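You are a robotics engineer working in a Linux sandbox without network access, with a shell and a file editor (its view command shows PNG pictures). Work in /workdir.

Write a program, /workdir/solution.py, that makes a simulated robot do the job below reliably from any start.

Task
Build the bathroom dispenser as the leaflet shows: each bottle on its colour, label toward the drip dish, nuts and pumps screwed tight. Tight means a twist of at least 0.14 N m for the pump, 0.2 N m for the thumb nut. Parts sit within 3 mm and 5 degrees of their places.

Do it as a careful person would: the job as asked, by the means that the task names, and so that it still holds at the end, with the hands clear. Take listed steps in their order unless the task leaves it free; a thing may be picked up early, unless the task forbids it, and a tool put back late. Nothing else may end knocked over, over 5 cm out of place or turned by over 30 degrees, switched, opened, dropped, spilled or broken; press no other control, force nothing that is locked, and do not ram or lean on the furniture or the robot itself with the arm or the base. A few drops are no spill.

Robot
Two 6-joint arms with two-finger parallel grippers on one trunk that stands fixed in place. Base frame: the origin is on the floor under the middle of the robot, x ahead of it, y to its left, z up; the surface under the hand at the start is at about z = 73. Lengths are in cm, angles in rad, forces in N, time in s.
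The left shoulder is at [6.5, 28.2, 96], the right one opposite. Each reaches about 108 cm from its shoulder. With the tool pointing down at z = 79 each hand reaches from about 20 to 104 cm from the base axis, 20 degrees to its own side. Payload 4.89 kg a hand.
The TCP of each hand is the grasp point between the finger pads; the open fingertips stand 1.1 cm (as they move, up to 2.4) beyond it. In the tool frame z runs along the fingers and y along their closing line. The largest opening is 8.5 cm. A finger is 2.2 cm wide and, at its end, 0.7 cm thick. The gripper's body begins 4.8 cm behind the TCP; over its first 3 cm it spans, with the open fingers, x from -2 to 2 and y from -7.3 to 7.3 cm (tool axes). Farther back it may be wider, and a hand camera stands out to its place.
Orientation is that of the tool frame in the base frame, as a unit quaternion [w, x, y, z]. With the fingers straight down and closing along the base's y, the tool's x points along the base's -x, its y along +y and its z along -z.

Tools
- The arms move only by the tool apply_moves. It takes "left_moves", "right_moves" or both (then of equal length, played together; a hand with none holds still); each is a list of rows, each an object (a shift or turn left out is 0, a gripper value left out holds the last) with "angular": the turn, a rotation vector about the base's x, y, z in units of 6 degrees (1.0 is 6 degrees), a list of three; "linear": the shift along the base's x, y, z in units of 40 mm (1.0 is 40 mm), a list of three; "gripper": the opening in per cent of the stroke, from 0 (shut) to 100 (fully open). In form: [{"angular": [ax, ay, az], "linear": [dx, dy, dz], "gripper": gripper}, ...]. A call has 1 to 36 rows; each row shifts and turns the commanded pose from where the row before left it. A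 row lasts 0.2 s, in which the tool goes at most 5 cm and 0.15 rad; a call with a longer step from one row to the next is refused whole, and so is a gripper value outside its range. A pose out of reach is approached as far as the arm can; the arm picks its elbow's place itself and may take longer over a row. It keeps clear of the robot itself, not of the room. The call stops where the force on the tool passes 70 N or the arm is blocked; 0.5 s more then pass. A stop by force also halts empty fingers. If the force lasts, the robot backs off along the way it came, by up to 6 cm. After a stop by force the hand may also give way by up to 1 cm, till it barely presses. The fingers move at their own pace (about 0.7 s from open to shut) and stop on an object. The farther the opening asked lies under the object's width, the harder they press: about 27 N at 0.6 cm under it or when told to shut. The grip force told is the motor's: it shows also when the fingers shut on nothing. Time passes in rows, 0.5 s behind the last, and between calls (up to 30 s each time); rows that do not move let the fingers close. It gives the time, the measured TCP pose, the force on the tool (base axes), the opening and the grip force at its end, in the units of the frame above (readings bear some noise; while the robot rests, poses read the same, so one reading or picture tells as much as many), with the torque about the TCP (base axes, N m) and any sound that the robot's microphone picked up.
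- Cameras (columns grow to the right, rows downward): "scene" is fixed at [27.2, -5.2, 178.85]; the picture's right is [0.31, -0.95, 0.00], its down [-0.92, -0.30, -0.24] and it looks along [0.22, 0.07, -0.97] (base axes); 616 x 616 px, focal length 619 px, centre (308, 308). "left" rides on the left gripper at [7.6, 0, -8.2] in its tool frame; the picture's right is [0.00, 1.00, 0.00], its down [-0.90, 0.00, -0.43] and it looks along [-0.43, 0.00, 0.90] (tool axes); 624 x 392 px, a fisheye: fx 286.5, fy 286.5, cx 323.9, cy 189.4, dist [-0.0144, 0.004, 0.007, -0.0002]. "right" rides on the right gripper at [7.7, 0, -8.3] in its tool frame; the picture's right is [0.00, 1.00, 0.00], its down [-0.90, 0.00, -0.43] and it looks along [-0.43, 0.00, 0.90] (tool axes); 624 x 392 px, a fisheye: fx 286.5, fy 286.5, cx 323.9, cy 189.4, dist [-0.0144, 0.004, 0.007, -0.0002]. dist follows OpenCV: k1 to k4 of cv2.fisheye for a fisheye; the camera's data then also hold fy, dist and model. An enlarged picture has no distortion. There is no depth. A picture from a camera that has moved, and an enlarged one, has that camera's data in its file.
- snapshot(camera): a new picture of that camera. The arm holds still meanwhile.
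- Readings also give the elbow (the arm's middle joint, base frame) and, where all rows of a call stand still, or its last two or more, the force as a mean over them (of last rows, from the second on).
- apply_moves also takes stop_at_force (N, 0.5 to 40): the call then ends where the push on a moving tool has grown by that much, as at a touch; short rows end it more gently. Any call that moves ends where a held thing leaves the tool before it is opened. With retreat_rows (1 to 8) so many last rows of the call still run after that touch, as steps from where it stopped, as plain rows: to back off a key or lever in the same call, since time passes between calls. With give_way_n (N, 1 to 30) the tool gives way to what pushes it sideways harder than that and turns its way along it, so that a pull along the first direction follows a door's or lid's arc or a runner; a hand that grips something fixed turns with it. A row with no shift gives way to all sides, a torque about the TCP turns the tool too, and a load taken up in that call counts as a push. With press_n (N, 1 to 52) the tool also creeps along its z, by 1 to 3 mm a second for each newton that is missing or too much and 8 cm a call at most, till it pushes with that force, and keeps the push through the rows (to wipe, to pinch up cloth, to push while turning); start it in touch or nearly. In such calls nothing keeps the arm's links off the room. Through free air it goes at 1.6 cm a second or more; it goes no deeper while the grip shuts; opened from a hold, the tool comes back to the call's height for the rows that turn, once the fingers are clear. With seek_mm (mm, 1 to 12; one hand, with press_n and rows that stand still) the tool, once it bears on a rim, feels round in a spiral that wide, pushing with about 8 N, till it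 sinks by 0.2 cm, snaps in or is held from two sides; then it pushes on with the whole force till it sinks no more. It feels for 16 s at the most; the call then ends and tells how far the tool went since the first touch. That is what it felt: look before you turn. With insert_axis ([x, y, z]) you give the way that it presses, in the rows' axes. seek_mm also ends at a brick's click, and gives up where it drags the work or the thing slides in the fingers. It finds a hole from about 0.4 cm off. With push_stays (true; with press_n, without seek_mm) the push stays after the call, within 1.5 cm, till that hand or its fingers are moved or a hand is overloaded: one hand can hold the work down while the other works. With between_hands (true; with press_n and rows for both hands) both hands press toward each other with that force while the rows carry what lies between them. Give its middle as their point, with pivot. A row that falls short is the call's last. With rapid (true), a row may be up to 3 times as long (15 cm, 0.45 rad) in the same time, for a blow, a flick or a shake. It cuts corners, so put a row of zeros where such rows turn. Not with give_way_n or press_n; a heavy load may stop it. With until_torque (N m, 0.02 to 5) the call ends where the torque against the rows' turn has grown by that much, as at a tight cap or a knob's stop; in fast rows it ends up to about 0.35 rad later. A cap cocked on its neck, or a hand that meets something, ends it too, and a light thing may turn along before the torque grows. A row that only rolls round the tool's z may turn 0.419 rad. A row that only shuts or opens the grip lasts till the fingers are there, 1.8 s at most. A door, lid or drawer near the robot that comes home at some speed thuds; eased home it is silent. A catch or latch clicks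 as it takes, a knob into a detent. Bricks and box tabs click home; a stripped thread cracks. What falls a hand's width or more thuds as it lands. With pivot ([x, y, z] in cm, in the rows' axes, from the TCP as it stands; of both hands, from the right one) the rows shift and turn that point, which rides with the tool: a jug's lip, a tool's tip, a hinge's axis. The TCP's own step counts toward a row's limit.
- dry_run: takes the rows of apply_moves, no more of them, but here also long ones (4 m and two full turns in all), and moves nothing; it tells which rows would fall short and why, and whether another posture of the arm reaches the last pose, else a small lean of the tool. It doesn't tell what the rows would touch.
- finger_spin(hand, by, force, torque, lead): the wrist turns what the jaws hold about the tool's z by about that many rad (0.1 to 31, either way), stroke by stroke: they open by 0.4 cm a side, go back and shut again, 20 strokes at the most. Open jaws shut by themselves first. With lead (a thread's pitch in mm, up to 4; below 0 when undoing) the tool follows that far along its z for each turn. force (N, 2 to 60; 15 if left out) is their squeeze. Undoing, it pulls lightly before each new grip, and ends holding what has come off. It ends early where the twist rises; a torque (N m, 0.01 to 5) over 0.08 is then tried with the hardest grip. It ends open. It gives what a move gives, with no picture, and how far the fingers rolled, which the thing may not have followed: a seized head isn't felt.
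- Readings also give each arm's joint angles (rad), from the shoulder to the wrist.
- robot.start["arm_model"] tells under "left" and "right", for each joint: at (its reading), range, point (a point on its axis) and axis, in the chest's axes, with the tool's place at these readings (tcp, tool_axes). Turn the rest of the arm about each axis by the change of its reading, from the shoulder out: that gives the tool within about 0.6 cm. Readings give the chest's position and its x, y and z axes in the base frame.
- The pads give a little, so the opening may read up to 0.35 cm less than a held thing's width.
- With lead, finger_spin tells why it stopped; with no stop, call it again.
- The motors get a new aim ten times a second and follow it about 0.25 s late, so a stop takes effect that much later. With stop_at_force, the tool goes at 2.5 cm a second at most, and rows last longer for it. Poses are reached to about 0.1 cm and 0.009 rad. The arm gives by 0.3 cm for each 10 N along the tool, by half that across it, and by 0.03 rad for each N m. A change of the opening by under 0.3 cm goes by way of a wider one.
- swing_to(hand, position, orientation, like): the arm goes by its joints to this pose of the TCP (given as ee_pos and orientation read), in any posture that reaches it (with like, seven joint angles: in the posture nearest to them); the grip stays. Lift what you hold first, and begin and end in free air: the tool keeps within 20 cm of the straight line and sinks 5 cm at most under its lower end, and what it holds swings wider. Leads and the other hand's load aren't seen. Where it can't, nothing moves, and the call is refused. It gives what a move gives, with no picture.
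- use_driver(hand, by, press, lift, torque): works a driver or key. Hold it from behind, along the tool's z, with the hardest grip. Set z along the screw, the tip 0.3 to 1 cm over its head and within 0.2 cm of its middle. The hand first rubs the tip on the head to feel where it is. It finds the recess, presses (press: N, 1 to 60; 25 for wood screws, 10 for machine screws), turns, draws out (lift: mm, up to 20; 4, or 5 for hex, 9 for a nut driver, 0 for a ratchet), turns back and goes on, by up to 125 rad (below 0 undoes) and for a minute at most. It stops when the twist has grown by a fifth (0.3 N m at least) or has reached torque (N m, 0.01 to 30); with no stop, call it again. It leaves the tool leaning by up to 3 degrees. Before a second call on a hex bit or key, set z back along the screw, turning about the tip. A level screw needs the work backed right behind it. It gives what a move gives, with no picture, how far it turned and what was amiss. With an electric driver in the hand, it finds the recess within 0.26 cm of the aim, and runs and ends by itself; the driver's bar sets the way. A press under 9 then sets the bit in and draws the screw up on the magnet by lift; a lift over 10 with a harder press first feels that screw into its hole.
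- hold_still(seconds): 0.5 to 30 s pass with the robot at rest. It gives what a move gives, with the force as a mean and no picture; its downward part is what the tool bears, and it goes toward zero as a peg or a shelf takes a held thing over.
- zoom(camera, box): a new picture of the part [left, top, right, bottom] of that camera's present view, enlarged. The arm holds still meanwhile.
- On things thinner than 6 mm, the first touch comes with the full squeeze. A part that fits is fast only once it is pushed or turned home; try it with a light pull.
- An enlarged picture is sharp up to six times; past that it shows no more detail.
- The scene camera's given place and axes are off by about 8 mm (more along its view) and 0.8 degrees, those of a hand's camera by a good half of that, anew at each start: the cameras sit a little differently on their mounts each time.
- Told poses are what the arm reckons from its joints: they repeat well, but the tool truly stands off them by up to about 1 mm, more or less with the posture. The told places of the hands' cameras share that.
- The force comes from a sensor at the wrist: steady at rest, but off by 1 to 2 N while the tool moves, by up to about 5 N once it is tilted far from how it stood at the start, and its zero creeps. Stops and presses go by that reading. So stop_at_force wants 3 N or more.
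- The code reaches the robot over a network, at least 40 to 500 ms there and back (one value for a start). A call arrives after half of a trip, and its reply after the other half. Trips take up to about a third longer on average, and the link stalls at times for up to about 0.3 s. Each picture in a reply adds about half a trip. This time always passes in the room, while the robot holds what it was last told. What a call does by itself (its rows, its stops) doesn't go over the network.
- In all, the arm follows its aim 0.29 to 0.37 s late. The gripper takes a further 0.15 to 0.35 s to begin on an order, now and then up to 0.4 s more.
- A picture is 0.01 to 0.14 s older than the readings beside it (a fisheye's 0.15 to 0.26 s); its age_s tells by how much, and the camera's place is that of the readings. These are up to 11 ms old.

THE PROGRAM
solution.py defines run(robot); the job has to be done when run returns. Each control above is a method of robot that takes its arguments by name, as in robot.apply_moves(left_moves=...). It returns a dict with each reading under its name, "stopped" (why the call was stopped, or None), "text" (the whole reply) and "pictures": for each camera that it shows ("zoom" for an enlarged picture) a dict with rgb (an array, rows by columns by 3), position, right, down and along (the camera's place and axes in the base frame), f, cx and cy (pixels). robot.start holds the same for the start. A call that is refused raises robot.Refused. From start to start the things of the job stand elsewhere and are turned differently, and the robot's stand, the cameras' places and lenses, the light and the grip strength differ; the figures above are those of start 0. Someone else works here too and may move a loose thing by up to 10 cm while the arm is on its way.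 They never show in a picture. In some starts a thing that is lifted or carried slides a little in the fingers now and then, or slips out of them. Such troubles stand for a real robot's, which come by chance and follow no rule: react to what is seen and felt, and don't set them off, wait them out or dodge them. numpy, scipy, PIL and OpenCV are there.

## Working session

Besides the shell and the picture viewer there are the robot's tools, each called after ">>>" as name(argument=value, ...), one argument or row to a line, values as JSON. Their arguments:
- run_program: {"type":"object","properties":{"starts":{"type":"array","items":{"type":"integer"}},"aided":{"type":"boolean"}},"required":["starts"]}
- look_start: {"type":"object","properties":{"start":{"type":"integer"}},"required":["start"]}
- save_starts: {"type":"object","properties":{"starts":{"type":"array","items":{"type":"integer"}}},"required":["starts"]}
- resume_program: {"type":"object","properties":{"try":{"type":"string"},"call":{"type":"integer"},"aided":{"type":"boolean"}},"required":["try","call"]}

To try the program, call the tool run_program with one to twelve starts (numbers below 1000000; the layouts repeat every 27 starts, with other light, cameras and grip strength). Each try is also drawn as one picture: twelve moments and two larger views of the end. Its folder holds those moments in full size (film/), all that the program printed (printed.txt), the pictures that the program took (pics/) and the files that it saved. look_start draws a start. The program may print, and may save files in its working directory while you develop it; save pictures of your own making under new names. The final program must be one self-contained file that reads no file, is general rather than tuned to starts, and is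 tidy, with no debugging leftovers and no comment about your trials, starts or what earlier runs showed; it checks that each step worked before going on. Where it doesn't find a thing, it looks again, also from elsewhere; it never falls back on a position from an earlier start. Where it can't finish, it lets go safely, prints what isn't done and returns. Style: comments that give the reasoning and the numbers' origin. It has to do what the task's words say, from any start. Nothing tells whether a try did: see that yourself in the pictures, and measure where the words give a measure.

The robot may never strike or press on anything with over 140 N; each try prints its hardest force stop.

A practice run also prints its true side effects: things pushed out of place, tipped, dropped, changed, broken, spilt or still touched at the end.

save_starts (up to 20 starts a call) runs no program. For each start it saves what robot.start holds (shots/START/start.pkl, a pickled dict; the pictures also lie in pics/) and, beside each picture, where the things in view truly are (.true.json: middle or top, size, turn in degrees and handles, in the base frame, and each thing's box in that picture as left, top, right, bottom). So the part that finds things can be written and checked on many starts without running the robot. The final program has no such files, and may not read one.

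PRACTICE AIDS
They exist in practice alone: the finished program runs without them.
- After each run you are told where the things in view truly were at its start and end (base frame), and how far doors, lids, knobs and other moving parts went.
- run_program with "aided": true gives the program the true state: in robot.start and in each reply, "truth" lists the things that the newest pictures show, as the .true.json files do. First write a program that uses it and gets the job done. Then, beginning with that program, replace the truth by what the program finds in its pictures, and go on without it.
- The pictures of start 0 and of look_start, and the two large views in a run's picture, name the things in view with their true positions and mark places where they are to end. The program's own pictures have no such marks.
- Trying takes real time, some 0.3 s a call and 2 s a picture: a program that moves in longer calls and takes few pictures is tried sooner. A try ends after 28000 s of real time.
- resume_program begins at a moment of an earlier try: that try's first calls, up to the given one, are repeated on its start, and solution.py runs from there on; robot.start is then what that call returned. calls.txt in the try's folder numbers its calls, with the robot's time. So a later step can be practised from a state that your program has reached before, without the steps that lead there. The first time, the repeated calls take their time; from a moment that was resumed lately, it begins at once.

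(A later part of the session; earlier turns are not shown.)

```bash
cd /workdir && cat src/g_plan.py src/h_steps.py
```

```text
# ----------------------------------------------------------------------------
# Choosing a grasp that works both where a part is and where it is to go
# ----------------------------------------------------------------------------
Plan = collections.namedtuple("Plan", "cost arm grasp opening goal")
Goal = collections.namedtuple("Goal", "T cost slant", defaults=(0.0, 76.0))  # slant: the most for the hand

HOVER = 7.0  # the hand comes in and leaves along its fingers, over this distance
RELEASE = 0.9  # the fingers open by this much to let go
LEAST = 0.08  # clearance below which a pose is rejected; calibrated poses are good to about this


def lift_off(shape, T, solids):
    """How far a part must rise from T to have 1.5 cm of room, or None."""
    rises = np.arange(2.0, 20.0, 1.0)
    room = clearance(carry(T, shape.skin(0.8))[None] + rises[:, None, None] * EZ, solids)
    tight = np.flatnonzero(room < 1.5)
    first = tight[-1] + 1 if len(tight) else 0
    return rises[first] if first < len(rises) else None


class Planner:
    """Searches the grasps of one part, the cheapest first. `ignore` are parts that count as gone."""

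    def __init__(self, scene, part, T=None, ignore=()):
        self.scene, self.part = scene, part
        self.T = part.T if T is None else T
        self.ground, self.things = scene.ground(), scene.things(part, *ignore)
        self.picks, self.places = {}, {}

    def effort(self, arm, poses, most=76.0):
        """A slanted or rolled hand is slower and has less reach left; infinite if out of reach."""
        ok, roll, _ = arm.posture(poses)
        ok &= arm.posture(poses + 5 * (pose(EZ) - np.eye(4)))[0]
        slant = np.degrees(np.arccos(np.clip(-poses[:, 2, 2], -1, 1)))
        across = np.maximum(-arm.side * (poses[:, 1, 3] - self.scene.base[1, 3]), 0)
        cost = (slant / 60) ** 2 + (roll / 160) ** 2 * 0.6 + across / 25 + 4 * np.abs(poses[:, 2, 1])
        return np.where(ok & (slant < most), cost, np.inf)

    def passage(self, arm, T, grasp, opening, rise):
        """The least room beside other things, for a hand that passes to or from the part at T
        with open fingers and lifts or lowers it with shut ones; None if there is none."""
        tool = T @ grasp.T
        own = self.part.shape.at(T)
        parked = arm.other.solids(arm.other.parking_place())
        shut = [raised(tool, z) for z in (0, 1.5, rise / 2, rise)]
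        free = [backed(tool, d) for d in (0, 1.0, 2.2, 4.0, HOVER)]
        # A part that is already held may use up what the models have to spare.
        room, least = 9, LEAST if self.part.in_hand is None else -0.25
        for poses, width, mine in ((shut, grasp.width, []), (free, opening, own)):
            room = min(room, arm.room(poses, width, self.things + parked).min())
            if room < least or arm.room(poses, width, self.ground + mine).min() < least:
                return None
        return room

    def pick(self, arm, index):
        """The opening and the penalty for taking the part with a grasp, or None."""
        if (arm, index) not in self.picks:
            grasp, found = self.part.kind.grasps[index], None
            for play, penalty in ((1.8, 0.0), (0.9, 0.6)):
                room = self.passage(arm, self.T, grasp, grasp.width + play, self.rise)
                if room is not None:
                    option = (penalty + 3 * max(0.7 - room, 0), grasp.width + play)
                    found = min(found or option, option)
                    if room > 0.7:
                        break
            self.picks[arm, index] = found
        return self.picks[arm, index]

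    def place(self, arm, grasp, T):
        key = (arm, grasp.width, *np.round(T @ grasp.T, 2).ravel(), *np.round(T[:3, 0] * (self.part.shape is PUMP), 1))
        if key not in self.places:
            rise = self.rise_at(*np.round(T[:3].ravel(), 2))
            room = rise and self.passage(arm, T, grasp, grasp.width + RELEASE, rise)
            self.places[key] = room and 2 * max(0.4 - room, 0)
        return self.places[key]

    @functools.cache
    def rise_at(self, *numbers):
        return lift_off(self.part.shape, np.vstack([np.reshape(numbers, (3, 4)), [0, 0, 0, 1]]), self.things + self.ground)

    @property
    def rise(self):
        return self.rise_at(*np.round(self.T[:3].ravel(), 2))

    def best(self, goals, accept=None, patience=400):
        """The cheapest plan that takes the part to one of the goals, or None."""
        if self.rise is None:
            return None
        all_grasps = self.part.kind.grasps
        G, own = np.array([g.T for g in all_grasps]), np.array([g.cost for g in all_grasps])
        options = []
        for arm in self.scene.arms:
            start = own + self.effort(arm, self.T @ G)
            usable = np.flatnonzero(start < 5 + own.min())
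            for k, goal in enumerate(goals):
                cost = start[usable] + goal.cost + self.effort(arm, goal.T @ G[usable], goal.slant)
                options += [(c, arm.side, i, k) for c, i in zip(cost, usable) if c < 99]
        best = None
        for cost, side, i, k in sorted(options):
            if (best and cost >= best.cost) or len(self.picks) + len(self.places) > patience * (1 if best else 4):
                break
            arm = self.scene.arms[side < 0]
            pick = self.pick(arm, i)
            if pick is None or (best and cost + pick[0] >= best.cost):
                continue
            place = self.place(arm, all_grasps[i], goals[k].T)
            if place is not None and (not best or cost + pick[0] + place < best.cost):
                if accept is None or accept(k):
                    best = Plan(cost + pick[0] + place, arm, all_grasps[i], pick[1], goals[k].T)
        return best

    def carry_on(self, arm, grasp, goals):
        """The best goal for a part that is already in the hand, or None."""
        poses = np.array([goal.T @ grasp.T for goal in goals])
        costs = self.effort(arm, poses, goals[0].slant + 5) + [goal.cost for goal in goals]
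        for k in np.argsort(costs)[:60]:
            if costs[k] < 99 and self.place(arm, grasp, goals[k].T) is not None:
                return goals[k].T
        return None


def resting_places(scene, part, avoid=None, count=10):
    """Goals on bare table with room all round, in front and near the part if possible."""
    things = scene.things(part)
    rests = [rest for rest, _ in part.kind.rests]
    if part.kind.name in ("bottle", "nut"):
        rests = rests[:1]
    elif part.kind.name in ("bar", "sleeve"):
        rests = rests[1:]
    bare = scipy.spatial.cKDTree(scene.bare[:, :2])
    around = grid((-2.5, 2.5), (-2.5, 2.5))
    options = []
    for yaw in range(0, 360, 30):
        R = upright(0, 0, 0, yaw)
        outline_ = carry(R @ rests[0], part.shape.skin(2.5))[None] + scene.bare[:, None]
        room = clearance(outline_, things, far=7.0)
        on_table = (bare.query(outline_[:, ::3, None, :2] + around)[0] < 1.5).all((1, 2))
        cost = ((7.0 - room) / 3 + np.linalg.norm(scene.bare - part.middle, axis=1) / 40
                + np.maximum(scene.bare[:, 0] - 62, 0) / 15)
        if avoid is not None:
            cost += np.maximum(18 - np.linalg.norm(scene.bare - avoid, axis=1), 0)
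        chosen = []
        for i in np.argsort(cost):
            if on_table[i] and room[i] > 2.0 and all(np.linalg.norm(scene.bare[i] - p) > 7 for p in chosen):
                chosen.append(scene.bare[i])
                options += [Goal(shifted(R @ rest, scene.bare[i]), cost[i] + 0.3 * (k > 1) * k)
                            for k, rest in enumerate(rests)]
                if len(chosen) == 4:
                    break
    return options


def blockers(scene, part):
    """The loose parts near a part, the nearest first, and those that lie over it."""
    points = carry(part.T, part.shape.skin(0.8))
    near = [(clearance(points[None], other.solids, far=12.0)[0], other) for other in scene.loose() if other is not part]
    near = [other for distance, other in sorted(near, key=lambda pair: pair[0]) if distance < 12.0]
    above = points[None] + np.arange(0.5, 12, 0.5)[:, None, None] * EZ
    return near, [other for other in near if clearance(above, other.solids).min() < -0.1]


# ----------------------------------------------------------------------------
# Handling one part
# ----------------------------------------------------------------------------
ROUND = range(0, 360, 15)  # the yaws that are tried for a round part
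TOUCH = 7.0  # N; the wrist sensor is off by up to 5 N in a slanted hand
CREEP, CRAWL = 0.45, 0.18  # cm per row: just under the guarded speed limit, and where a touch is due


def holds(arm, width):
    # The pads give by up to 0.35 cm.
    return -0.45 < arm.opening - width < 0.3 and arm.read("grip_force") > 5


def drop_from_mind(scene, arm):
    """The load has left the hand: it is sought below where that happened."""
    part, arm.load = arm.load, None
    part.T, part.in_hand = arm.tool @ part.in_hand, None
    scene.forget(part)


def check_hold(scene, arm):
    if not holds(arm, arm.load.width):
        name = arm.load.kind.name
        drop_from_mind(scene, arm)
        raise Trouble(f"the {name} has left the fingers")


def pick(scene, part, plan):
    arm, grasp = plan.arm, plan.grasp
    arm.other.park()
    planned = part.T
    arm.travel(backed(part.T @ grasp.T, HOVER), plan.opening)
    # Things may have been moved while the arm was on its way.
    view = arm.shoot(part.middle, part.shape.radius + 3)
    if scene.check([view]) or gap(part.T, planned)[0] > 0.4:
        raise Trouble("things have moved")
    tool = part.T @ grasp.T
    stopped = arm.straight(backed(tool, 3.5), 1.5) or arm.straight(tool, CREEP, stop_at_force=TOUCH)
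    if not stopped or gap(arm.tool, tool)[0] < 0.25:
        arm.grip(0)
    if not holds(arm, grasp.width):
        arm.grip(plan.opening)
        arm.straight(backed(arm.tool, HOVER), 1.5)
        scene.forget(part)
        raise Trouble(f"the fingers missed the {part.kind.name}")
    # The fingers centre the part between them.
    part.in_hand, part.width, arm.load = inverse(arm.tool) @ part.T, grasp.width, part
    part.in_hand[1, 3] = inverse(grasp.T)[1, 3]
    rise = lift_off(part.shape, part.T, scene.things(part) + scene.ground()) or 12.0
    stopped = arm.straight(raised(arm.tool, 1.5), CREEP, stop_at_force=25)
    stopped = stopped or arm.straight(raised(arm.tool, rise - 1.5), 1.5)
    check_hold(scene, arm)
    if stopped:
        release(scene, arm)
        scene.forget(part)
        raise Trouble(f"the {part.kind.name} is caught on something")


def fit_near(shape, T, views, spread, searches, others, axes=np.eye(3)):
    """Fit from the expected pose, and from farther off only where that is clearly better:
    parallel edges, as on a thin wall, are easily taken for each other."""
    best = fit(shape, T, views, spread, None, others, axes)
    for search in searches:
        if best[1] < 0.7:
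            far = fit(shape, T, views, spread, search, others, axes)
            best = far if far[1] > best[1] + 0.06 else best
    return best


def measure_hold(scene, arm):
    """Find how the part sits in the fingers."""
    part, tool = arm.load, arm.tool
    views, others = scene.watch(arm, part, tool @ part.in_hand), scene.things()
    # Between flat pads a part mostly slides, or swings about the closing line.
    shape, spread = joined((part.shape, part.in_hand)), (1.0, 3, 1.0, 0.3, 0.1, 0.3)
    moved, share = fit_near(shape, tool, views, spread, [(0, 4, 0, 0.4, 0.1, 0.5), (0, 20, 0, 1.2, 0, 1.5)],
                            others, tool[:3, :3])
    # A long part may be held far from the place meant, and its sides look the same all along.
    ends = np.percentile(shape.skin(1.0)[:, 0], (0, 100))
    if share < 0.65:
        for slide in np.arange(-ends[1], -ends[0], 1.5):
            far = fit(shape, tool @ pose(slide * EX), views, spread, (0, 4, 0, 0.8, 0, 0.4), others, tool[:3, :3])
            if far[1] > share + 0.04:
                moved, share = far
    if share < 0.35:
        raise Trouble(f"the {part.kind.name} does not show in the fingers")
    part.in_hand = inverse(tool) @ moved @ part.in_hand


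def lower(arm, seat, touches):
    """Lower the tool onto `seat`, slowly at the heights over it where a touch may come.
    Return how far above the seat it ended."""
    height, poses = arm.tool[2, 3] - seat[2, 3], []
    while height > -0.3:
        height -= CRAWL if any(-0.35 < height - z < 0.6 for z in (0, *touches)) else CREEP
        poses.append(raised(seat, height))
    arm.play(poses, stop_at_force=TOUCH)
    # The arm gives by 0.03 cm per N, so that much of the height is not the part's.
    return arm.tool[2, 3] - seat[2, 3]


def release(scene, arm, play=RELEASE):
    part = arm.load
    part.T, part.in_hand, arm.load = arm.tool @ part.in_hand, None, None
    arm.grip(part.width + play)
    arm.straight(backed(arm.tool, HOVER), 1.5, rest=2)


def bring(scene, arm, goals, goal=None):
    """Carry the load to above one of the goals and line it up; return the goal and the tool's pose there."""
    part = arm.load
    arm.other.park()
    for measured in (False, True):
        planner = Planner(scene, part)
        grasp = Grasp(inverse(part.in_hand), part.width, 0)
        if goal is None or planner.place(arm, grasp, goal) is None:
            goal = planner.carry_on(arm, grasp, goals)
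        if goal is None:
            raise Trouble(f"the {part.kind.name} sits too badly in the fingers")
        above = raised(goal @ grasp.T, lift_off(part.shape, goal, planner.things + planner.ground))
        arm.travel(above)
        check_hold(scene, arm)
        if not measured:
            measure_hold(scene, arm)
    return goal, goal @ grasp.T


def set_down(scene, arm, goals=None, goal=None):
    """Put the load on the table and see how it has come to rest."""
    part = arm.load
    _, seat = bring(scene, arm, goals or resting_places(scene, part), goal)
    lower(arm, seat, ())
    release(scene, arm)
    if part.kind.name == "pump":  # it rolls till its spout touches
        part.known = False
        scene.inspect(part)
    elif not scene.refit(part, [arm.shoot(part.middle, part.shape.radius + 3)]):
        scene.forget(part)


def move_aside(scene, part, avoid=None, accept=None):
    """Take a part to a free place on the table; False if no grasp does that."""
    scene.inspect(part)
    goals = resting_places(scene, part, avoid)
    plan = Planner(scene, part).best(goals, accept and functools.cache(lambda k: accept(goals[k].T)))
    if plan:
        pick(scene, part, plan)
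        set_down(scene, plan.arm, goals, plan.goal)
    return bool(plan)


def fetch(scene, kind, pocket, goals):
    """Get a part into a hand with a grasp that suits one of the goals; return the plan.
    On the way it may have to be laid down and taken anew, or another part moved aside."""
    for _ in range(4):
        parts = scene.find(kind, pocket)
        near, over = zip(*[blockers(scene, part) for part in parts])
        plans = []
        for part, covers in zip(parts, over):
            if kind.name == "bottle":
                scene.inspect(part)
            plans.append(None if covers else Planner(scene, part).best(goals))
        if any(plans):
            plan, part = min(((plan, part) for plan, part in zip(plans, parts) if plan), key=lambda pair: pair[0].cost)
            if not part.known and kind.name == "pump":
                scene.inspect(part)
                plan = Planner(scene, part).best(goals)
            if plan:
                pick(scene, part, plan)
                return plan
            continue
        for part, others, covers in zip(parts, near, over):
            if any(move_aside(scene, other, part.middle) for other in covers):
                break
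            if move_aside(scene, part, accept=lambda T: Planner(scene, part, T).best(goals, patience=30)):
                break
            if any(move_aside(scene, other, part.middle) for other in others):
                break
        else:
            raise Failure(f"there is no way to take hold of the {kind.name}")
    raise Trouble(f"the {kind.name} is still not in a hand")


def insert(scene, arm, goals, goal, touches, caught):
    """Lower the load into its place. If it stops short, measure anew and feel round a little."""
    part = arm.load
    for miss in ((0, 0), (0, 0), (0.12, 0), (-0.12, 0), (0, 0.12), (0, -0.12)):
        goal, seat = bring(scene, arm, goals, goal)
        above = arm.tool
        left = lower(arm, shifted(seat, (*miss, 0)), touches)
        check_hold(scene, arm)
        # Heights are known to about 0.15 cm, and the lowest thing to stop on is 0.35 cm high.
        if left < 0.3 and (caught is None or caught(arm)):
            return
        print(f"The {part.kind.name} did not go home ({left:.1f} cm short); lifting it to try again.")
        arm.straight(raised(arm.tool, above[2, 3] - arm.tool[2, 3]), 1.0)
    raise Trouble(f"the {part.kind.name} does not go in")


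def sits(scene, arm, part, seats):
    """Look whether a part that was just let go sits at one of the seats; note its pose."""
    seat = min((seat.T for seat in seats), key=lambda T: gap(T, part.T)[1])
    is_round = len(seats) == len(ROUND)
    if is_round:
        seat = upright(*seat[:3, 3], yaw_of(part.T))
    part.T, share = fit_near(part.shape, seat, scene.watch(arm, part, seat), (0.3, 0.3, 2, 0.2, 0.2, 0.1),
                             [(0, 0, 3, 0.25, 0.25, 0), (4, 4, 0, 0.2, 0.2, 1.0)], scene.things(part))
    off = (part.T - seat)[:3, 3]
    distance, angle = np.hypot(*off[:2]), tilt_of(part.T) if is_round else gap(part.T, seat)[1]
    print(f"The {part.kind.name} sits {10 * distance:.1f} mm and {angle:.1f} degrees off its place.")
    # The task allows 3 mm and 5 degrees; the measure itself is good to about 0.5 mm.
    if share < 0.35 or distance > 0.26 or abs(off[2]) > 0.3 or angle > 4.0:
        return False
    part.T = upright(*part.T[:2, 3], seat[2, 3], yaw_of(part.T))
    return True


def persist(step, *arguments, tries=4):
    """Do a step, and again if it runs into trouble."""
    for left in reversed(range(tries)):
        try:
            return step(*arguments)
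        except Trouble as trouble:
            if not left:
                raise Failure(trouble)
            print(f"! Trying again, since {trouble}.")


def lay_down(scene, arm):
    if arm.load is not None:
        check_hold(scene, arm)
        set_down(scene, arm)


def install(scene, name, seats, touches, pocket=None, caught=None):
    """Fetch a part and put it on one of its seats, till the pictures confirm it; return arm and part.

    `touches` are the heights over the seat at which it enters something. `caught` starts a thread.
    """
    def attempt():
        for arm in scene.arms:
            lay_down(scene, arm)
        plan = fetch(scene, KINDS[name], pocket, seats)
        arm, part = plan.arm, plan.arm.load
        insert(scene, arm, seats, plan.goal, touches, caught)
        release(scene, arm)
        if not sits(scene, arm, part, seats) and not caught:
            raise Trouble(f"the {name} does not sit right")
        part.placed = True
        return arm, part

    return persist(attempt, tries=10)


def seats_at(scene, x, y, z, yaws=(0,), **limits):
    return [Goal(scene.base @ upright(x, y, z, yaw), **limits) for yaw in yaws]
```

```bash
cd /workdir && cat src/i_screw.py src/z_run.py; cat dev/lg.sh; cat dev/wrap.py 2>/dev/null || cat src/wrap.py
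```

```text
# ----------------------------------------------------------------------------
# Screwing
# ----------------------------------------------------------------------------
# Both threads are right-handed. A nut (M8) runs 6 turns from where it rests on its post,
# a pump 1.5 turns from where it rests on its neck, at whatever angle it was put there.
NUT_LEAD, NUT_TURN = 0.125, 6 * 360
PUMP_LEAD, PUMP_TURN = 0.3, 540
# The task's 0.2 and 0.14 N m, plus the thread's own friction and the sensor's noise (0.03 each).
NUT_TORQUE, PUMP_TORQUE = 0.27, 0.23


def twist(arm, degrees, lead=0.0, step=15.0, **options):
    """Turn the load clockwise; return how far it went."""
    before = arm.roll_at(arm.tool)
    arm.roll(degrees, lead, step, **options)
    return arm.roll_at(arm.tool) - before


def held_down(arm):
    """Try the load with a light pull. If it comes up, it stays 0.8 cm higher."""
    start = arm.tool
    if arm.straight(raised(start, 0.8), CRAWL, stop_at_force=5) is None:
        return False
    arm.straight(start, CRAWL)
    return True


def start_nut(arm):
    """Turn a nut into its thread under a light push; tell whether it has caught."""
    arm.roll(min(20 - arm.roll_at(arm.tool), 0))
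    arm.roll(120, NUT_LEAD, 15, press_n=4)
    return held_down(arm)


def tighten(arm, zero, torque, step, most):
    """Turn on in small steps, since the wrist reads a torque well only at rest; return the highest."""
    peak = 0.0
    for _ in range(int(most / step)):
        if peak >= torque or arm.roll_at(arm.tool) > arm.ROLL_LIMIT - step:
            break
        arm.roll(step)
        peak = max(peak, arm.read("torque")[2] - zero)
    return peak


def grip_from_above(scene, arm, part, width, spins, rating):
    """Grip a part that stands on its thread, at the spin whose wrist roll is rated lowest.
    Return the torque that the wrist reads with nothing in the fingers."""
    # The fingertips stay 0.3 cm over the part's lower rim.
    options = np.array([upright(*part.T[:3, 3], yaw_of(part.T) + spin) @ pose((0.3 + fingertip(width)) * EZ, DOWN)
                        for spin in spins])
    ok, rolls, _ = arm.posture(options)
    if not ok.any():
        raise Trouble(f"the {part.kind.name} is out of reach from above")
    tool = options[np.where(ok, rating(rolls), np.inf).argmin()]
    above = backed(tool, HOVER)
    # Rolling is three times as fast in rows that do nothing else.
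    arm.travel(above @ upright(0, 0, 0, np.clip(arm.roll_at(arm.tool), -160, 160) - arm.roll_at(above)), width + 1.4)
    arm.roll(arm.roll_at(above) - arm.roll_at(arm.tool))
    if arm.straight(backed(tool, 5.5), 1.5) or arm.straight(tool, CREEP, stop_at_force=TOUCH):
        arm.straight(above, 1.5)
        raise Trouble(f"the fingers do not get round the {part.kind.name}")
    zero = arm.read("torque")[2]
    arm.grip(0)
    part.in_hand, part.width, arm.load = inverse(arm.tool) @ part.T, width, part
    if not holds(arm, width):
        release(scene, arm)
        raise Trouble(f"the fingers missed the {part.kind.name}")
    return zero


def screw_nut(scene, arm, nut):
    """Run a nut that has caught its thread down onto the bar, and prove it tight."""
    end = scene.base[2, 3] + BAR_Z + BAR_THICKNESS
    grip_from_above(scene, arm, nut, NUT_WIDTH, ROUND, lambda rolls: np.abs(rolls - 60))
    arm.load = nut.in_hand = None
    for _ in range(3):
        reply = arm.call("finger_spin", hand=arm.name, by=np.radians(NUT_TURN) * 0.6, force=15,
                         torque=NUT_TORQUE, lead=10 * NUT_LEAD)
        if reply["stopped"]:
            break
    nut.T = raised(nut.T, end - nut.T[2, 3])
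    arm.straight(backed(arm.tool, HOVER), 1.5)
    zero = grip_from_above(scene, arm, nut, NUT_WIDTH, ROUND, lambda rolls: np.abs(rolls - 60))
    torque = tighten(arm, zero, NUT_TORQUE, 1.5, 30)
    release(scene, arm)
    print(f"The nut holds {torque:.2f} N m.")
    # A weak grip slips on the knurl a little short of the aim.
    if torque < NUT_TORQUE - 0.04:
        raise Trouble("the nut is not tight")


def screw_pump(scene, arm, pump):
    """Seat a pump with its spout away from the dish, so that it ends facing it, and screw it tight."""
    # The spout has to pass between the fingers, within 25 degrees of their middle.
    spins = [side + off for side in (0, 180) for off in range(-25, 26, 5)]
    ahead = wrap(yaw_of(pump.T) - yaw_of(scene.base))
    turns = np.array([ahead - 360, ahead, ahead + 360])

    def after_turning(rolls):
        ends = np.reshape(rolls, (-1, 1)) + turns
        return np.where((ends > -arm.ROLL_LIMIT) & (ends < 100), ends, 999).min(1)

    zero = grip_from_above(scene, arm, pump, PUMP_WIDTH, spins, after_turning)
    seat, turned = arm.tool, 0.0
    if not held_down(arm):
        arm.roll(np.clip(after_turning(arm.roll_at(arm.tool))[0], -arm.ROLL_LIMIT, 100) - arm.roll_at(arm.tool))
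        lower(arm, pose(seat[:3, 3], arm.tool[:3, :3]), ())
    torque = 0.0
    while torque < PUMP_TORQUE and turned < 2.5 * PUMP_TURN:
        if arm.roll_at(arm.tool) > arm.ROLL_LIMIT - 15:
            release(scene, arm, 1.4)
            zero = grip_from_above(scene, arm, pump, PUMP_WIDTH, spins, lambda rolls: rolls)
        # The torque begins to rise some 25 degrees before the thread's end.
        free = PUMP_TURN - 30 - turned
        wanted = min(arm.ROLL_LIMIT - 2 - arm.roll_at(arm.tool), free if free > -60 else 90)
        if wanted > 3:
            went = twist(arm, wanted, PUMP_LEAD, 12, until_torque=0.08)
            turned += went
            if went > wanted - 2:
                continue
        before = arm.roll_at(arm.tool)
        torque = tighten(arm, zero, PUMP_TORQUE, 3.0, 45)
        turned += arm.roll_at(arm.tool) - before
    release(scene, arm, 1.4)
    print(f"The pump holds {torque:.2f} N m after {turned:.0f} degrees.")
    if torque < PUMP_TORQUE:
        raise Trouble("the pump does not get tight")


# ----------------------------------------------------------------------------
# The job, in the leaflet's order
# ----------------------------------------------------------------------------
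def put_dish(scene):
    install(scene, "dish", seats_at(scene, DISH_X, 0, PLATE, (0, 180)), [0.7])


def put_bottles(scene):
    for pocket in (2, 1, 0):
        install(scene, "bottle", seats_at(scene, ROW_X, POCKET_Y[pocket], PLATE), [1.3, 0.7], pocket)


def put_sleeves(scene):
    for y in POST_Y:
        install(scene, "sleeve", seats_at(scene, ROW_X, y, PLATE, ROUND), [POST_TOP - PLATE])


def put_bar(scene):
    install(scene, "bar", seats_at(scene, ROW_X, 0, BAR_Z, (0, 180)), [POST_TOP - BAR_Z, PLATE + NECK_TOP - BAR_Z])


def put_nuts(scene):
    for y in POST_Y:
        # A nut has to be turned at once to stay on its post, so the hand must stand upright.
        seats = seats_at(scene, ROW_X, y, BAR_Z + BAR_THICKNESS + NUT_LEAD * NUT_TURN / 360, ROUND, slant=8)
        arm, nut = install(scene, "nut", seats, [0.35], caught=start_nut)
        persist(screw_nut, scene, arm, nut)


def put_pumps(scene):
    # From the left on: the pumps lie to the right, so the slanted hand comes in over bare necks.
    for y in POCKET_Y:
        seats = seats_at(scene, ROW_X, y, PLATE + NECK_TOP - NECK_OVERLAP, ROUND)
        arm, pump = install(scene, "pump", seats, [NECK_OVERLAP + TUBE_LENGTH, NECK_OVERLAP])
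        persist(screw_pump, scene, arm, pump)


def clear_hands(scene):
    for arm in scene.arms:
        try:
            if arm.load is not None and arm.load.placed:
                release(scene, arm)
            elif arm.load is not None:
                persist(lay_down, scene, arm)
            arm.park()
        except (Trouble, Failure) as trouble:
            print(f"The {arm.name} hand is not clear, since {trouble}.")


def run(robot):
    scene = Scene(robot)
    steps = [("finding the parts", functools.partial(persist, Scene.survey)), ("the drip dish", put_dish),
             ("the bottles", put_bottles), ("the sleeves", put_sleeves), ("the lock bar", put_bar),
             ("the thumb nuts", put_nuts), ("the pumps", put_pumps)]
    try:
        while steps:
            steps[0][1](scene)
            steps.pop(0)
        print("The dispenser is built.")
    except Failure as failure:
        print(f"Not done, since {failure}: {', '.join(name for name, _ in steps)}.")
    finally:
        clear_hands(scene)
#!/bin/bash
# dev/lg.sh run from to : compact log between two call numbers
awk -v a=$2 -v b=$3 '{ if (match($0,/^   \[[0-9]+\]/)) n=substr($0,5,RLENGTH-5)+0 } n>=a && n<=b' /workdir/runs/$1/log.txt | grep -v zoom | sed "s/apply_ //; s/{.stop_at_force.: /S/; s/^ *//; s/, /,/g; s/  */ /g; s/stopped in row \([0-9]*\) (.* hand): the force on the tool changed.*/STOP\1/; s/\/[0-9]*r / /" | cut -c1-${4:-130}
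# ---- dev wrapper: records replies, logs to a file, can replay a recorded try up to a call ----
import pickle as _pk, time as _t, os as _os, builtins as _b, traceback as _tb
REPLAY = globals().get('REPLAY')   # (folder, number of calls) or None
_log = None
def print(*a):
    _b.print(*a, file=_log, flush=True) if _log else _b.print(*a)
class _End(BaseException): pass
class _Rec:
    def __init__(s, robot):
        s.r = robot; s.Refused = robot.Refused; s.n = 0; s.old = []; s.t0 = _t.time(); s.truth = {}; s.clock = 0
        s.out = open('rec.pkl', 'wb'); s.start = robot.start
        if REPLAY:
            with open(REPLAY[0] + '/rec.pkl', 'rb') as f:
                s.start = _pk.load(f)
                try:
                    while len(s.old) < REPLAY[1]: s.old.append(_pk.load(f))
                except EOFError: pass
        _pk.dump(s.start, s.out); s.note(s.start)
    def note(s, r):
        if r.get('truth'): s.last_truth = r['truth']
        for t in r.get('truth', []): s.truth[(t['name'], tuple(np.round(np.array(t['centre']) / 2)))] = t
    def __getattr__(s, name):
        def call(**k):
            if s.n < len(s.old):
                nm, k0, r = s.old[s.n]
                if nm != name: print('REPLAY DIVERGES at', s.n + 1, nm, name); raise _End()
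                keep = r
                r = {**r, 'pictures': {c: {**p, 'rgb': cv2.imdecode(p['rgb'], 1)} for c, p in r.get('pictures', {}).items()}}
            else:
                r = getattr(s.r, name)(**k)
                keep = {**r, 'pictures': {c: {**p, 'rgb': cv2.imencode('.png', p['rgb'])[1]} for c, p in r.get('pictures', {}).items()}}
            s.n += 1; _pk.dump((name, k, keep), s.out); s.out.flush(); s.note(r); s.clock = r.get('clock', s.clock)
            if name != 'zoom':
                h = k.get('hand') or ('left' if 'left_moves' in k else 'right')
                o = {a: b for a, b in k.items() if not a.endswith('moves') and a != 'hand'}
                print(f"   [{s.n}] {s.clock:.0f}s/{_t.time()-s.t0:.0f}r {name[:6]} {h[0]} n{len(k.get(h+'_moves',[]))} {o or ''} p{r[h+'_ee_pos']} F{r[h+'_contact_force']} Tz{r[h+'_torque'][2]} op{r[h+'_opening']}/{r[h+'_grip_force']} {r['stopped'] or ''}",
                      *[l for l in r['text'].split('\n') if l and not l.startswith(('left', 'right', 'chest', 'clock', 'truth'))])
            else: print(f"   [{s.n}] zoom {k['camera'][0]}")
            return r
        return call
_fit = fit
_names = {id(v): k for k, v in list(globals().items()) if isinstance(v, Shape)}
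VERBOSE = globals().get('VERBOSE', 1)
def fit(shape, T, views, *a, **k):
    F, share = _fit(shape, T, views, *a, **k)
    if VERBOSE and shape not in (PUMP_BODY,) and (share > .3 or VERBOSE > 1 or len(views) < 3):
        print(f"      fit {_names.get(id(shape))} v{len(views)} s{share:.2f} {F[:3,3].round(2)} yaw {yaw_of(F):.1f} tilt {tilt_of(F):.1f} d {(F-T)[:3,3].round(2)} {gap(F,T)[1]:.1f}")
    return F, share
def _dump(sc, name):
    _pk.dump(dict(start=REC.start0, base=sc.base, table=sc.table, pocket_colours=sc.pocket_colours, bare=sc.bare,
        fixtures=[(s.T, s.half, s.is_round) for s in sc.fixtures], unseen=[(s.T, s.half, s.is_round) for s in sc.unseen],
        parts=[(p.kind.name, {k: v for k, v in vars(p).items() if k not in ('kind', 'shape')}) for p in sc.parts],
        arms=[(a.offset, a.mount, a.grey) for a in sc.arms]), open(name, 'wb'))
def _load(sc, name):
    d = _pk.load(open(name, 'rb')); now = sc.readings; REC.start0 = d['start']
    for k in ('base', 'table', 'pocket_colours', 'bare'): setattr(sc, k, d[k])
    sc.fixtures, sc.unseen = [[Solid(*s) for s in d[k]] for k in ('fixtures', 'unseen')]
    for n, v in d['parts']: p = Part(KINDS[n], None); vars(p).update(v); sc.parts.append(p)
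    for a, v in zip(sc.arms, d['arms']): a.offset, a.mount, a.grey = v
RESUME = globals().get('RESUME')   # a state file
_install, _survey, _init = install, Scene.survey, Scene.__init__
def install(scene, name, seats, *a, **k):
    if RESUME and any(p.placed and p.kind.name == name and np.linalg.norm((p.T - seats[0].T)[:2, 3]) < 1 for p in scene.parts): return None, None
    r = _install(scene, name, seats, *a, **k)
    if name not in ('nut', 'pump'): _state(scene, name)
    return r
def _state(scene, name): _dump(scene, f'state{REC.n + REC.n0}.pkl'); print('STATE', name, REC.n + REC.n0)
def _screwing(f):
    def g(scene, arm, part):
        if part: f(scene, arm, part); _state(scene, part.kind.name)
    return g
screw_nut, screw_pump = _screwing(screw_nut), _screwing(screw_pump)
def _new_survey(sc):
    if RESUME: _load(sc, RESUME)
    else:
        _survey(sc); _dump(sc, f'state{REC.n}.pkl'); print('STATE survey', REC.n, {k.name: sc.missing(k) for k in KINDS.values() if sc.missing(k)})
Scene.survey = _new_survey
def _new_init(sc, robot):
    REC.start0 = {k: v for k, v in robot.start.items() if k != 'truth'}; REC.n0 = 0; now = robot.start
    if RESUME: robot.start = _pk.load(open(RESUME, 'rb'))['start']; REC.n0 = int(RESUME.split('state')[-1][:-4])
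    _init(sc, robot); robot.start = now
    if 'left_ee_pos' in now: sc.readings = now
    elif RESUME: sc.readings = robot.hold_still(seconds=0.5)
    globals()['SC'] = sc
Scene.__init__ = _new_init
_run = run
def run(robot):
    global _log
    np.set_printoptions(precision=2, suppress=True, linewidth=200)
    _log = open('log.txt', 'w'); r = _Rec(robot); globals()['REC'] = r
    try: _run(r)
    except _End: pass
    except Exception: print(_tb.format_exc()); _b.print(_tb.format_exc()[-600:])
    _pk.dump(list(r.truth.values()), open('truth.pkl', 'wb'))
    _b.print(f'real {_t.time()-r.t0:.0f} cpu {_t.process_time():.0f}', *[l.strip()[:90] for l in open('log.txt') if l.startswith(('!', 'Not'))][-4:], sep='\n')
```

```bash
cd /workdir && cat src/f_scene.py
```

```text
# ----------------------------------------------------------------------------
# What is on the table
# ----------------------------------------------------------------------------
Grasp = collections.namedtuple("Grasp", "T width cost")  # T: the tool in the part's frame


def grasps(width, places, spins, leans, insets, cost=0.0):
    """Grasps that close on a place in the part, which lies `inset` behind the fingertips.

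    The fingers point down the part's z, leaned about their closing line and spun about z.
    Earlier places and insets are the better ones.
    """
    return [Grasp(pose(place, turn(EZ, spin) @ turn(EY, lean) @ DOWN) @ pose((0, 0, inset - fingertip(width))),
                  width, cost + 0.25 * i + 0.25 * j + abs(lean) / 60)
            for i, place in enumerate(places) for j, inset in enumerate(insets)
            for spin in spins for lean in leans]


class Kind:
    """A sort of thing: its model, how many there are, and how to know and to hold it.

    `rests` has the poses over the table in which it may be found, the usual one first, each
    with the range of yaws that look different. `colours` bounds the values of colour_at.
    """

    def __init__(self, name, shape, count, rests, colours, holds=()):
        self.name, self.shape, self.count, self.rests, self.grasps = name, shape, count, rests, holds
        self.colours = np.array(colours, float).T

    def looks_like(self, colour):
        """False only if the colour was seen and is wrong."""
        return not ((colour < self.colours[0]) | (colour > self.colours[1])).any()


def lying(shape, height, spin=0.0, tilt=90.0):
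    R = turn(EY, tilt) @ turn(EZ, spin)
    return pose(height * EZ - (R @ shape.middle) * (1, 1, 0), R)


PALE = ((-0.15, 0.15), (-0.3, 0.2), (-0.6, 0.6))
BRASS = ((-0.05, 0.5), (-1.0, -0.1), (-1.0, 0.6))
WOOD = ((0.03, 0.7), (-0.8, 0.1), (-1.3, 0.3))
BLACK = ((-0.2, 0.2), (-0.3, 0.35), (-2.5, -0.4))
ANY_COLOUR = ((-2, 2), (-2, 2), (-1.2, 1))
KINDS = {kind.name: kind for kind in (
    Kind("leaflet", LEAFLET, 1, [(pose(), (-30, 30))], PALE),
    Kind("rack", RACK, 1, [(pose(), (0, 180))], WOOD),
    Kind("bar", BAR, 1, [(upright(0, 0, STAND_HEIGHT), (-90, 90)), (pose(), (-90, 90))], BRASS,
         grasps(4.2, [(0, y, 0.4) for y in (0, 1.5, -1.5, 3, -3)], (-90, 90), (0, -10, 10), (0.7, 0.25))),
    Kind("bottle", BOTTLE, 3, [(pose(), (0, 90)), (lying(BOTTLE, 2.3), (0, 360))], ANY_COLOUR,
         grasps(4.6, [(0, 0, 9.2), (0, 0, 8.0)], range(0, 360, 90), range(-60, 61, 15), (1.5,))
         + grasps(2.4, [(0, 0, 11.6)], range(0, 360, 15), (0, -15, 15), (0.9,), cost=2.0)),
    Kind("sleeve", SLEEVE, 2, [(upright(0, 0, BOARD_HEIGHT), (0, 0)), (lying(SLEEVE, 0.875), (0, 180))], WOOD,
         grasps(1.75, [(0, 0, 9.0)], range(0, 360, 15), (0, -20, 20, -45, 45, -60, 60), (1.5, 0.4, -0.1))),
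    Kind("dish", DISH, 1, [(pose(), (0, 180))], PALE,
         grasps(3.6, [(0, y, 1.4) for y in (0, 1.5, -1.5, 3, -3, 4.5, -4.5, 6, -6)], (-90, 90),
                (0, -12, 12, -25, 25), (0.5, 0.2, -0.1))),
    Kind("pump", PUMP, 3, [(lying(PUMP, 1.7, spin, 97), (0, 360)) for spin in (90, -90, 135, -135, 180)], BLACK,
         grasps(PUMP_WIDTH, [(0, 0, 0.95), (0, 0, 1.2)], range(0, 360, 6), (0, *range(-155, 156, 10)), (0.85, 0.6))),
    Kind("nut", NUT, 2, [(pose(), (0, 0)), (lying(NUT, 1.32), (0, 360))], BRASS,
         grasps(NUT_WIDTH, [(0, 0, 0.75)], range(0, 360, 15), (0, -10, 10, -20, 20, -32, 32, -45, 45),
                (0.5, 0.25, 0.0, -0.25))))}

SEEN = 0.42  # true fits have 0.5 to 0.9 of their outline borne out, false ones under 0.35
BLANKET = 18.0  # what has not been looked at is taken to be this tall


class Part:
    def __init__(self, kind, T):
        self.kind, self.shape, self.T = kind, kind.shape, T
        self.in_hand = self.width = None  # its pose in the tool frame, and the grip's width
        self.placed = False
        self.pocket = None  # for a bottle: the pocket of its colour
        self.known = False  # whether a bottle's label or a pump's attitude has been made sure of

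    @property
    def solids(self):
        return self.shape.at(self.T)

    @property
    def middle(self):
        return carry(self.T, self.shape.middle)


class Scene:
    """The robot's picture of the table, and the ways to bring it up to date."""

    # The area that is searched, round the base: as far as the table and the arms allow.
    LOW, HIGH = np.array([-26, -54, 0]), np.array([34, 50, 0])

    def __init__(self, robot):
        self.robot, self.readings = robot, robot.start
        self.table = 73.0  # as the robot's description says; calibration refines it
        self.base = self.pocket_colours = self.bare = None
        self.parts, self.fixtures, self.hints, self.views = [], [], [], []
        self.unseen = [box((25, 150), (-200, 200), (0, self.table + BLANKET))]
        self.arms = left, right = Arm(self, "left"), Arm(self, "right")
        left.other, right.other = right, left

    def things(self, *without):
        solids = [] if self.base is None else BASE.at(self.base)
        return solids + self.fixtures + [solid for part in self.parts for solid in part.solids
                                         if part not in without and part.in_hand is None]

    def ground(self):
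        return [box((20, 150), (-200, 200), (0, self.table)), *self.unseen]

    def loose(self, kind=None):
        return [part for part in self.parts
                if part.kind.grasps and not part.placed and kind in (None, part.kind)]

    # -- getting started --
    def find_base(self):
        for arm in self.arms:
            arm.straight(raised(arm.tool, max(self.table + 38 - arm.tool[2, 3], 0.1)), 4.0, opening=FULL_OPENING)
        for x, y in ((62, 10), (72, 0), (52, 25), (75, 25)):
            for arm in self.arms:
                target = np.array([x, arm.side * y, self.table])
                arm.other.park()
                try:
                    arm.travel(arm.viewpoint(target, 50, -15 * arm.side, 72))
                except Trouble:
                    continue
                view = arm.shoot()
                guesses = Overhead([view], target - 30, target + 30).candidates(
                    BASE, upright(0, 0, self.table), (-45, 45), [], 3)
                # The camera may sit over 1 cm off along its view, hence the search in height.
                T, share = max((fit(BASE, T, [view], (0, 0, 2, 1, 1, 1), (0, 0, 1.5, 0.4, 0.4, 1.5))
                                for T in guesses), key=lambda found: found[1], default=(None, 0))
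                if share > 0.52:  # a fit that is one pocket off gets up to 0.5
                    self.base = shifted(T, (self.table - T[2, 3]) * EZ)
                    return
        raise Trouble("the base is nowhere to be seen")

    def tour(self, arm, stops):
        """A wide picture from each stop: (place relative to the base, distance, azimuth, elevation)."""
        views = []
        for place, distance, azimuth, elevation in stops:
            # Out of reach from straight above, a place is seen at a slant.
            for slant in (0, 10, 20, 30):
                T = arm.viewpoint(self.base[:3, 3] + place, distance + 0.2 * slant, azimuth, elevation - slant)
                if arm.route(arm.tool, T, FULL_OPENING):
                    arm.travel(T, FULL_OPENING)
                    views.append(arm.shoot())
                    break
        return views

    def sweep(self, arm, turned=0):
        """Views that cover the arm's half of the table, each spot from several sides."""
        return self.tour(arm, [((x, arm.side * y, 0), 42, -arm.side * turned, 84)
                               for x, y in ((-5, 15), (17, 15), (17, 37), (-5, 37))])

    def survey(self):
        self.find_base()
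        close, wide = [], []
        # Yaw parts the camera's sideways error from the base's place, and slant its error along the view.
        for arm in sorted(self.arms, key=lambda arm: abs(arm.tool[1, 3])):
            arm.other.park()
            close += self.tour(arm, [((0, 0, 4), distance, -arm.side * azimuth, elevation)
                                     for distance, azimuth, elevation in
                                     ((36, 90, 65), (42, 40, 50), (38, 0, 85), (36, -60, 70), (40, -100, 80))])
            wide += self.sweep(arm)
            tones = np.vstack([view.tone[::8, ::8].reshape(-1, 3) for view in close + wide if view.arm is arm])
            arm.grey = np.median(tones[tones[:, 1] > np.median(tones[:, 1])], axis=0)  # the paler half is table
        self.base = calibrate(self.base, close, self.arms)
        self.table = self.base[2, 3]
        self.pocket_colours = [colour_at(carry(self.base, grid(ROW_X + span(1.5, 0.5), y + span(1.5, 0.5), [PLATE])),
                                         close, BASE.at(self.base)) for y in POCKET_Y]
        low, high = self.base[:3, 3] + self.LOW, self.base[:3, 3] + self.HIGH
        overhead = self.update(close + wide, low, high)
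        self.unseen = [box((25, 150), y, (0, self.table + BLANKET)) for y in ((-200, low[1] - 4), (high[1] + 6, 200))]
        # The holders stay when the parts are taken off them.
        sleeves = [part.T[:3, 3] for part in self.loose(KINDS["sleeve"]) if tilt_of(part.T) < 10]
        if len(sleeves) == 2:
            board = upright(*np.mean(sleeves, axis=0), heading(sleeves[1] - sleeves[0]))
            self.fixtures += [solid.at(board) for solid in BOARD]
        for part in self.loose(KINDS["bar"]):
            if part.T[2, 3] > self.table + STAND_HEIGHT / 2:
                self.fixtures += [solid.at(part.T) for solid in STAND]
        self.bare = overhead.bare_places(self.table, self.things())

    # -- keeping up to date --
    def refit(self, part, views, reach=0.5):
        """Check a resting part against new views; True if it is still there, None if they can't tell."""
        others = self.things(part)
        views = best_views(part.shape, part.T, views, others)
        shown = sum(len(outline(part.shape, part.T, view, others)[0]) for view in views)
        if shown < 0.2 * len(part.shape.edges):
            return None
        tip = 1.5 if part.kind.name == "pump" else 0
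        T, share = fit(part.shape, part.T, views, (tip, tip, 3, 0.3, 0.3, 0.05),
                       (0, 0, 0, reach, reach, 0), others)
        if share < SEEN or not part.kind.looks_like(colour_of(part.shape, T, views, others)):
            return False
        # It rests as high as before; the rest is the camera's error.
        part.T = raised(T, part.T[2, 3] - T[2, 3])
        return True

    def check(self, views):
        """Forget the loose parts that are no longer where they were; tell whether there were any."""
        gone = [part for part in self.loose() if part.in_hand is None and self.refit(part, views) is False]
        for part in gone:
            self.forget(part)
        return bool(gone)

    def forget(self, part):
        self.parts.remove(part)
        self.hints.insert(0, (part.kind, part.middle))

    def missing(self, kind):
        return kind.count - sum(part.kind is kind for part in self.parts)

    def admit(self, kind, T, share, views):
        """Take a fitted candidate as a part if it has the colour and is in nothing else's place."""
        others = self.things()
        if share < SEEN or (self.missing(kind) <= 0):
            return
        colour = colour_of(kind.shape, T, views, others)
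        if np.isnan(colour).any() or not kind.looks_like(colour) or overlaps(kind.shape, T, others):
            return
        part = Part(kind, T)
        if kind.name == "bottle":
            part.pocket = int(np.argmin([np.linalg.norm((colour - c)[:2]) for c in self.pocket_colours]))
            if any(other.pocket == part.pocket for other in self.parts):
                return
        self.parts.append(part)

    def update(self, views, low, high):
        """Look for all that is missing in an area, the large things first: they hide the small."""
        self.views = views
        overhead = Overhead(views, low, high)
        for usual in (True, False):
            for kind in KINDS.values():
                if self.missing(kind) and kind.name != "pump":
                    self.seek(kind, kind.rests[:1] if usual else kind.rests[1:], overhead)
                elif self.missing(kind) and usual:
                    self.seek_pumps(overhead)
        return overhead

    def seek(self, kind, rests, overhead):
        others, found = self.things(), []
        for rest, yaws in rests:
            for T in overhead.candidates(kind.shape, raised(rest, self.table), yaws, others, kind.count + 3):
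                views = best_views(kind.shape, T, overhead.views, others)
                found.append((*fit(kind.shape, T, views, (0, 0, 3, 0.3, 0.3, 0.05), (0, 0, 1.5, 0.25, 0.25, 0),
                                   others), views))
        for T, share, views in sorted(found, key=lambda f: -f[1]):
            self.admit(kind, T, share, views)

    def seek_pumps(self, overhead):
        kind = KINDS["pump"]
        guesses = PumpSearch(overhead, self.table).guesses(self.things())[:10]
        # A pump that stands on the rack shows no tube, but its round head.
        on_rack = overhead.candidates(PUMP_BODY, upright(0, 0, self.table + RACK_HEIGHT), (0, 0), self.things(), 15)
        on_rack = [T for T in on_rack if clearance(T[None, None, :3, 3], self.things())[0] < 1.5][:5]
        for T, rating in sorted(guesses + [(T, 0.2) for T in on_rack], key=lambda guess: -guess[1]):
            others = self.things()
            if not self.missing(kind) or rating < 0.03 or clearance(carry(T, [[0.9 * EZ]]), others)[0] < 0.6:
                continue
            views = best_views(PUMP, T, overhead.views, others)
            T, share = fit_pump(T, views, others)
            # A true pump rests on something and has a black collar.
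            rests = clearance(carry(T, PUMP.skin(0.6))[None], others + self.ground()[:1])[0] < 0.8
            if rests and kind.looks_like(colour_of(PUMP, T, views, others)):
                if share > 0.5 and len(views) > 1:
                    self.admit(kind, T, share, views)
                elif share > 0.3:
                    self.hints.append((kind, T[:3, 3]))

    def look_round(self, points, radius, count=3, distance=30.0, without=()):
        """Views of some points from directions well apart, by the arm that is nearer."""
        target, views = points.mean(0), []
        things = self.things(*without)
        arms = sorted(self.arms, key=lambda arm: (arm.load is not None, -arm.side * (target[1] - self.base[1, 3])))
        for arm in arms:
            arm.other.park()
            while len(views) < count:
                facing = heading(-arm.tool[:3, 0])
                options = [arm.viewpoint(target, distance + extra, azimuth, elevation, face)
                           for azimuth in range(0, 360, 45) for elevation in (78, 60, 45)
                           for face in (facing, 0, -60 * arm.side) for extra in (0, 8)]
                scored = []
                for T in itertools.compress(options, arm.posture(options)[0]):
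                    eye = (T @ arm.camera)[:3, 3]
                    hidden = np.any([solid.hides(eye, points, 0.1) for solid in things], axis=0).mean()
                    apart = min([angle_between(eye - target, view.eye - target) for view in views] + [40])
                    scored.append((3 * hidden - apart / 40 + np.dot(gap(arm.tool, T), (0.006, 0.004)), T))
                scored.sort(key=lambda option: option[0])
                T = next((T for _, T in scored[:40] if arm.route(arm.tool, T, FULL_OPENING)), None)
                if T is None:
                    break
                arm.travel(T, FULL_OPENING if arm.load is None else None)
                views.append(arm.shoot(target, radius))
            if len(views) >= count:
                break
        return views

    def watch(self, arm, part, T):
        """Views of a part in or under a hand, by that hand and from the other's parking place.

        Told poses are off by 1 mm and more, so each view is set right on what has been built.
        """
        arm.other.park()
        built = joined((BASE, self.base), *[(p.shape, p.T) for p in self.parts if p.placed and p is not part])
        others = [solid for p in self.loose() if p is not part for solid in p.solids] + self.fixtures + part.shape.at(T)
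        middle, views = carry(T, part.shape.middle), []
        for camera in (arm, arm.other):
            view = camera.shoot(middle, max(part.shape.radius + 2, 9))
            if len(outline(built, np.eye(4), view, others)[0]) > 150:
                shift, share = fit(built, np.eye(4), [view], (0, 0, 0, 0.1, 0.1, 0.1), (0, 0, 0, 0.15, 0.15, 0.15), others)
                view.told = shifted(view.told, -shift[:3, 3] * (share > SEEN))
            views.append(view)
        return views

    def search_near(self, place):
        # Someone may have moved a thing by 10 cm, and a dropped one rolls.
        views = self.look_round(np.array([[*place[:2], max(place[2], self.table + 3)]]), 22, 4, 36)
        self.check(views)
        self.update(views, place - 20, place + 20)

    def search_everywhere(self, turned):
        views = []
        for arm in self.arms:
            arm.other.park()
            views += self.sweep(arm, turned) + self.tour(arm, [((2, 0, 0), 40, 0, 75)])
        self.check(views)
        self.update(views, self.base[:3, 3] + self.LOW, self.base[:3, 3] + self.HIGH)

    def find(self, kind, pocket=None):
        """The loose parts of a kind. Whatever has gone missing is sought first, as it may be in
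        the way: where it was last or was half seen, then everywhere, from new sides."""
        def wanted():
            return [part for part in self.loose(kind) if part.pocket == pocket]

        for turned in (40, -40, None):
            for _ in range(4):
                self.hints = [hint for hint in self.hints if self.missing(hint[0])]
                if self.hints:
                    self.search_near(self.hints.pop(0)[1])
            self.hints = []
            if wanted():
                return wanted()
            if turned is not None:
                self.search_everywhere(turned)
        raise Failure(f"no {kind.name} is to be found")

    def inspect(self, part):
        """Make sure of what the grasp depends on: a pump's attitude, a bottle's label."""
        if part.kind.name == "pump" and not part.known:
            others = self.things(part)
            views = self.look_round(carry(part.T, np.outer((0.9, 3.8, -3), EZ)), 10, without=[part])
            T, share = fit_pump(part.T, views, others)
            if share < SEEN:
                self.forget(part)
                raise Trouble("the pump is not where it was")
            part.T = T
        if part.kind.name == "bottle" and not part.known:
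            self.read_label(part, self.views)
        part.known = True

    def read_label(self, part, views):
        """Turn the bottle's frame so that its label is on -x."""
        others = self.things(part)
        for side in (None, 0, 1, 2, 3):
            if side is not None:
                if not np.isnan(evidence[side]) and np.nanmax(evidence) < 0.018:
                    continue
                face = carry(part.T @ upright(0, 0, 0, 90 * side), grid([-2.5], (-1.5, 1.5), (3, 8)))
                views = views + self.look_round(face, 8, 1)
                if self.refit(part, views[-1:]) is False:
                    self.forget(part)
                    raise Trouble("the bottle is not where it was")
            # Print gives 0.025 and more, a blank side under 0.01.
            evidence = label_evidence(part.T, views, others)
            printed, blank = evidence > 0.018, evidence < 0.012
            if printed.sum() == 1 or blank.sum() == 3:
                break
        if np.isnan(evidence).all():
            raise Trouble("the label is not to be seen")
        side = np.argmin(blank) if blank.sum() == 3 else np.nanargmax(evidence)
        part.T = part.T @ upright(0, 0, 0, 90 * side)
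```

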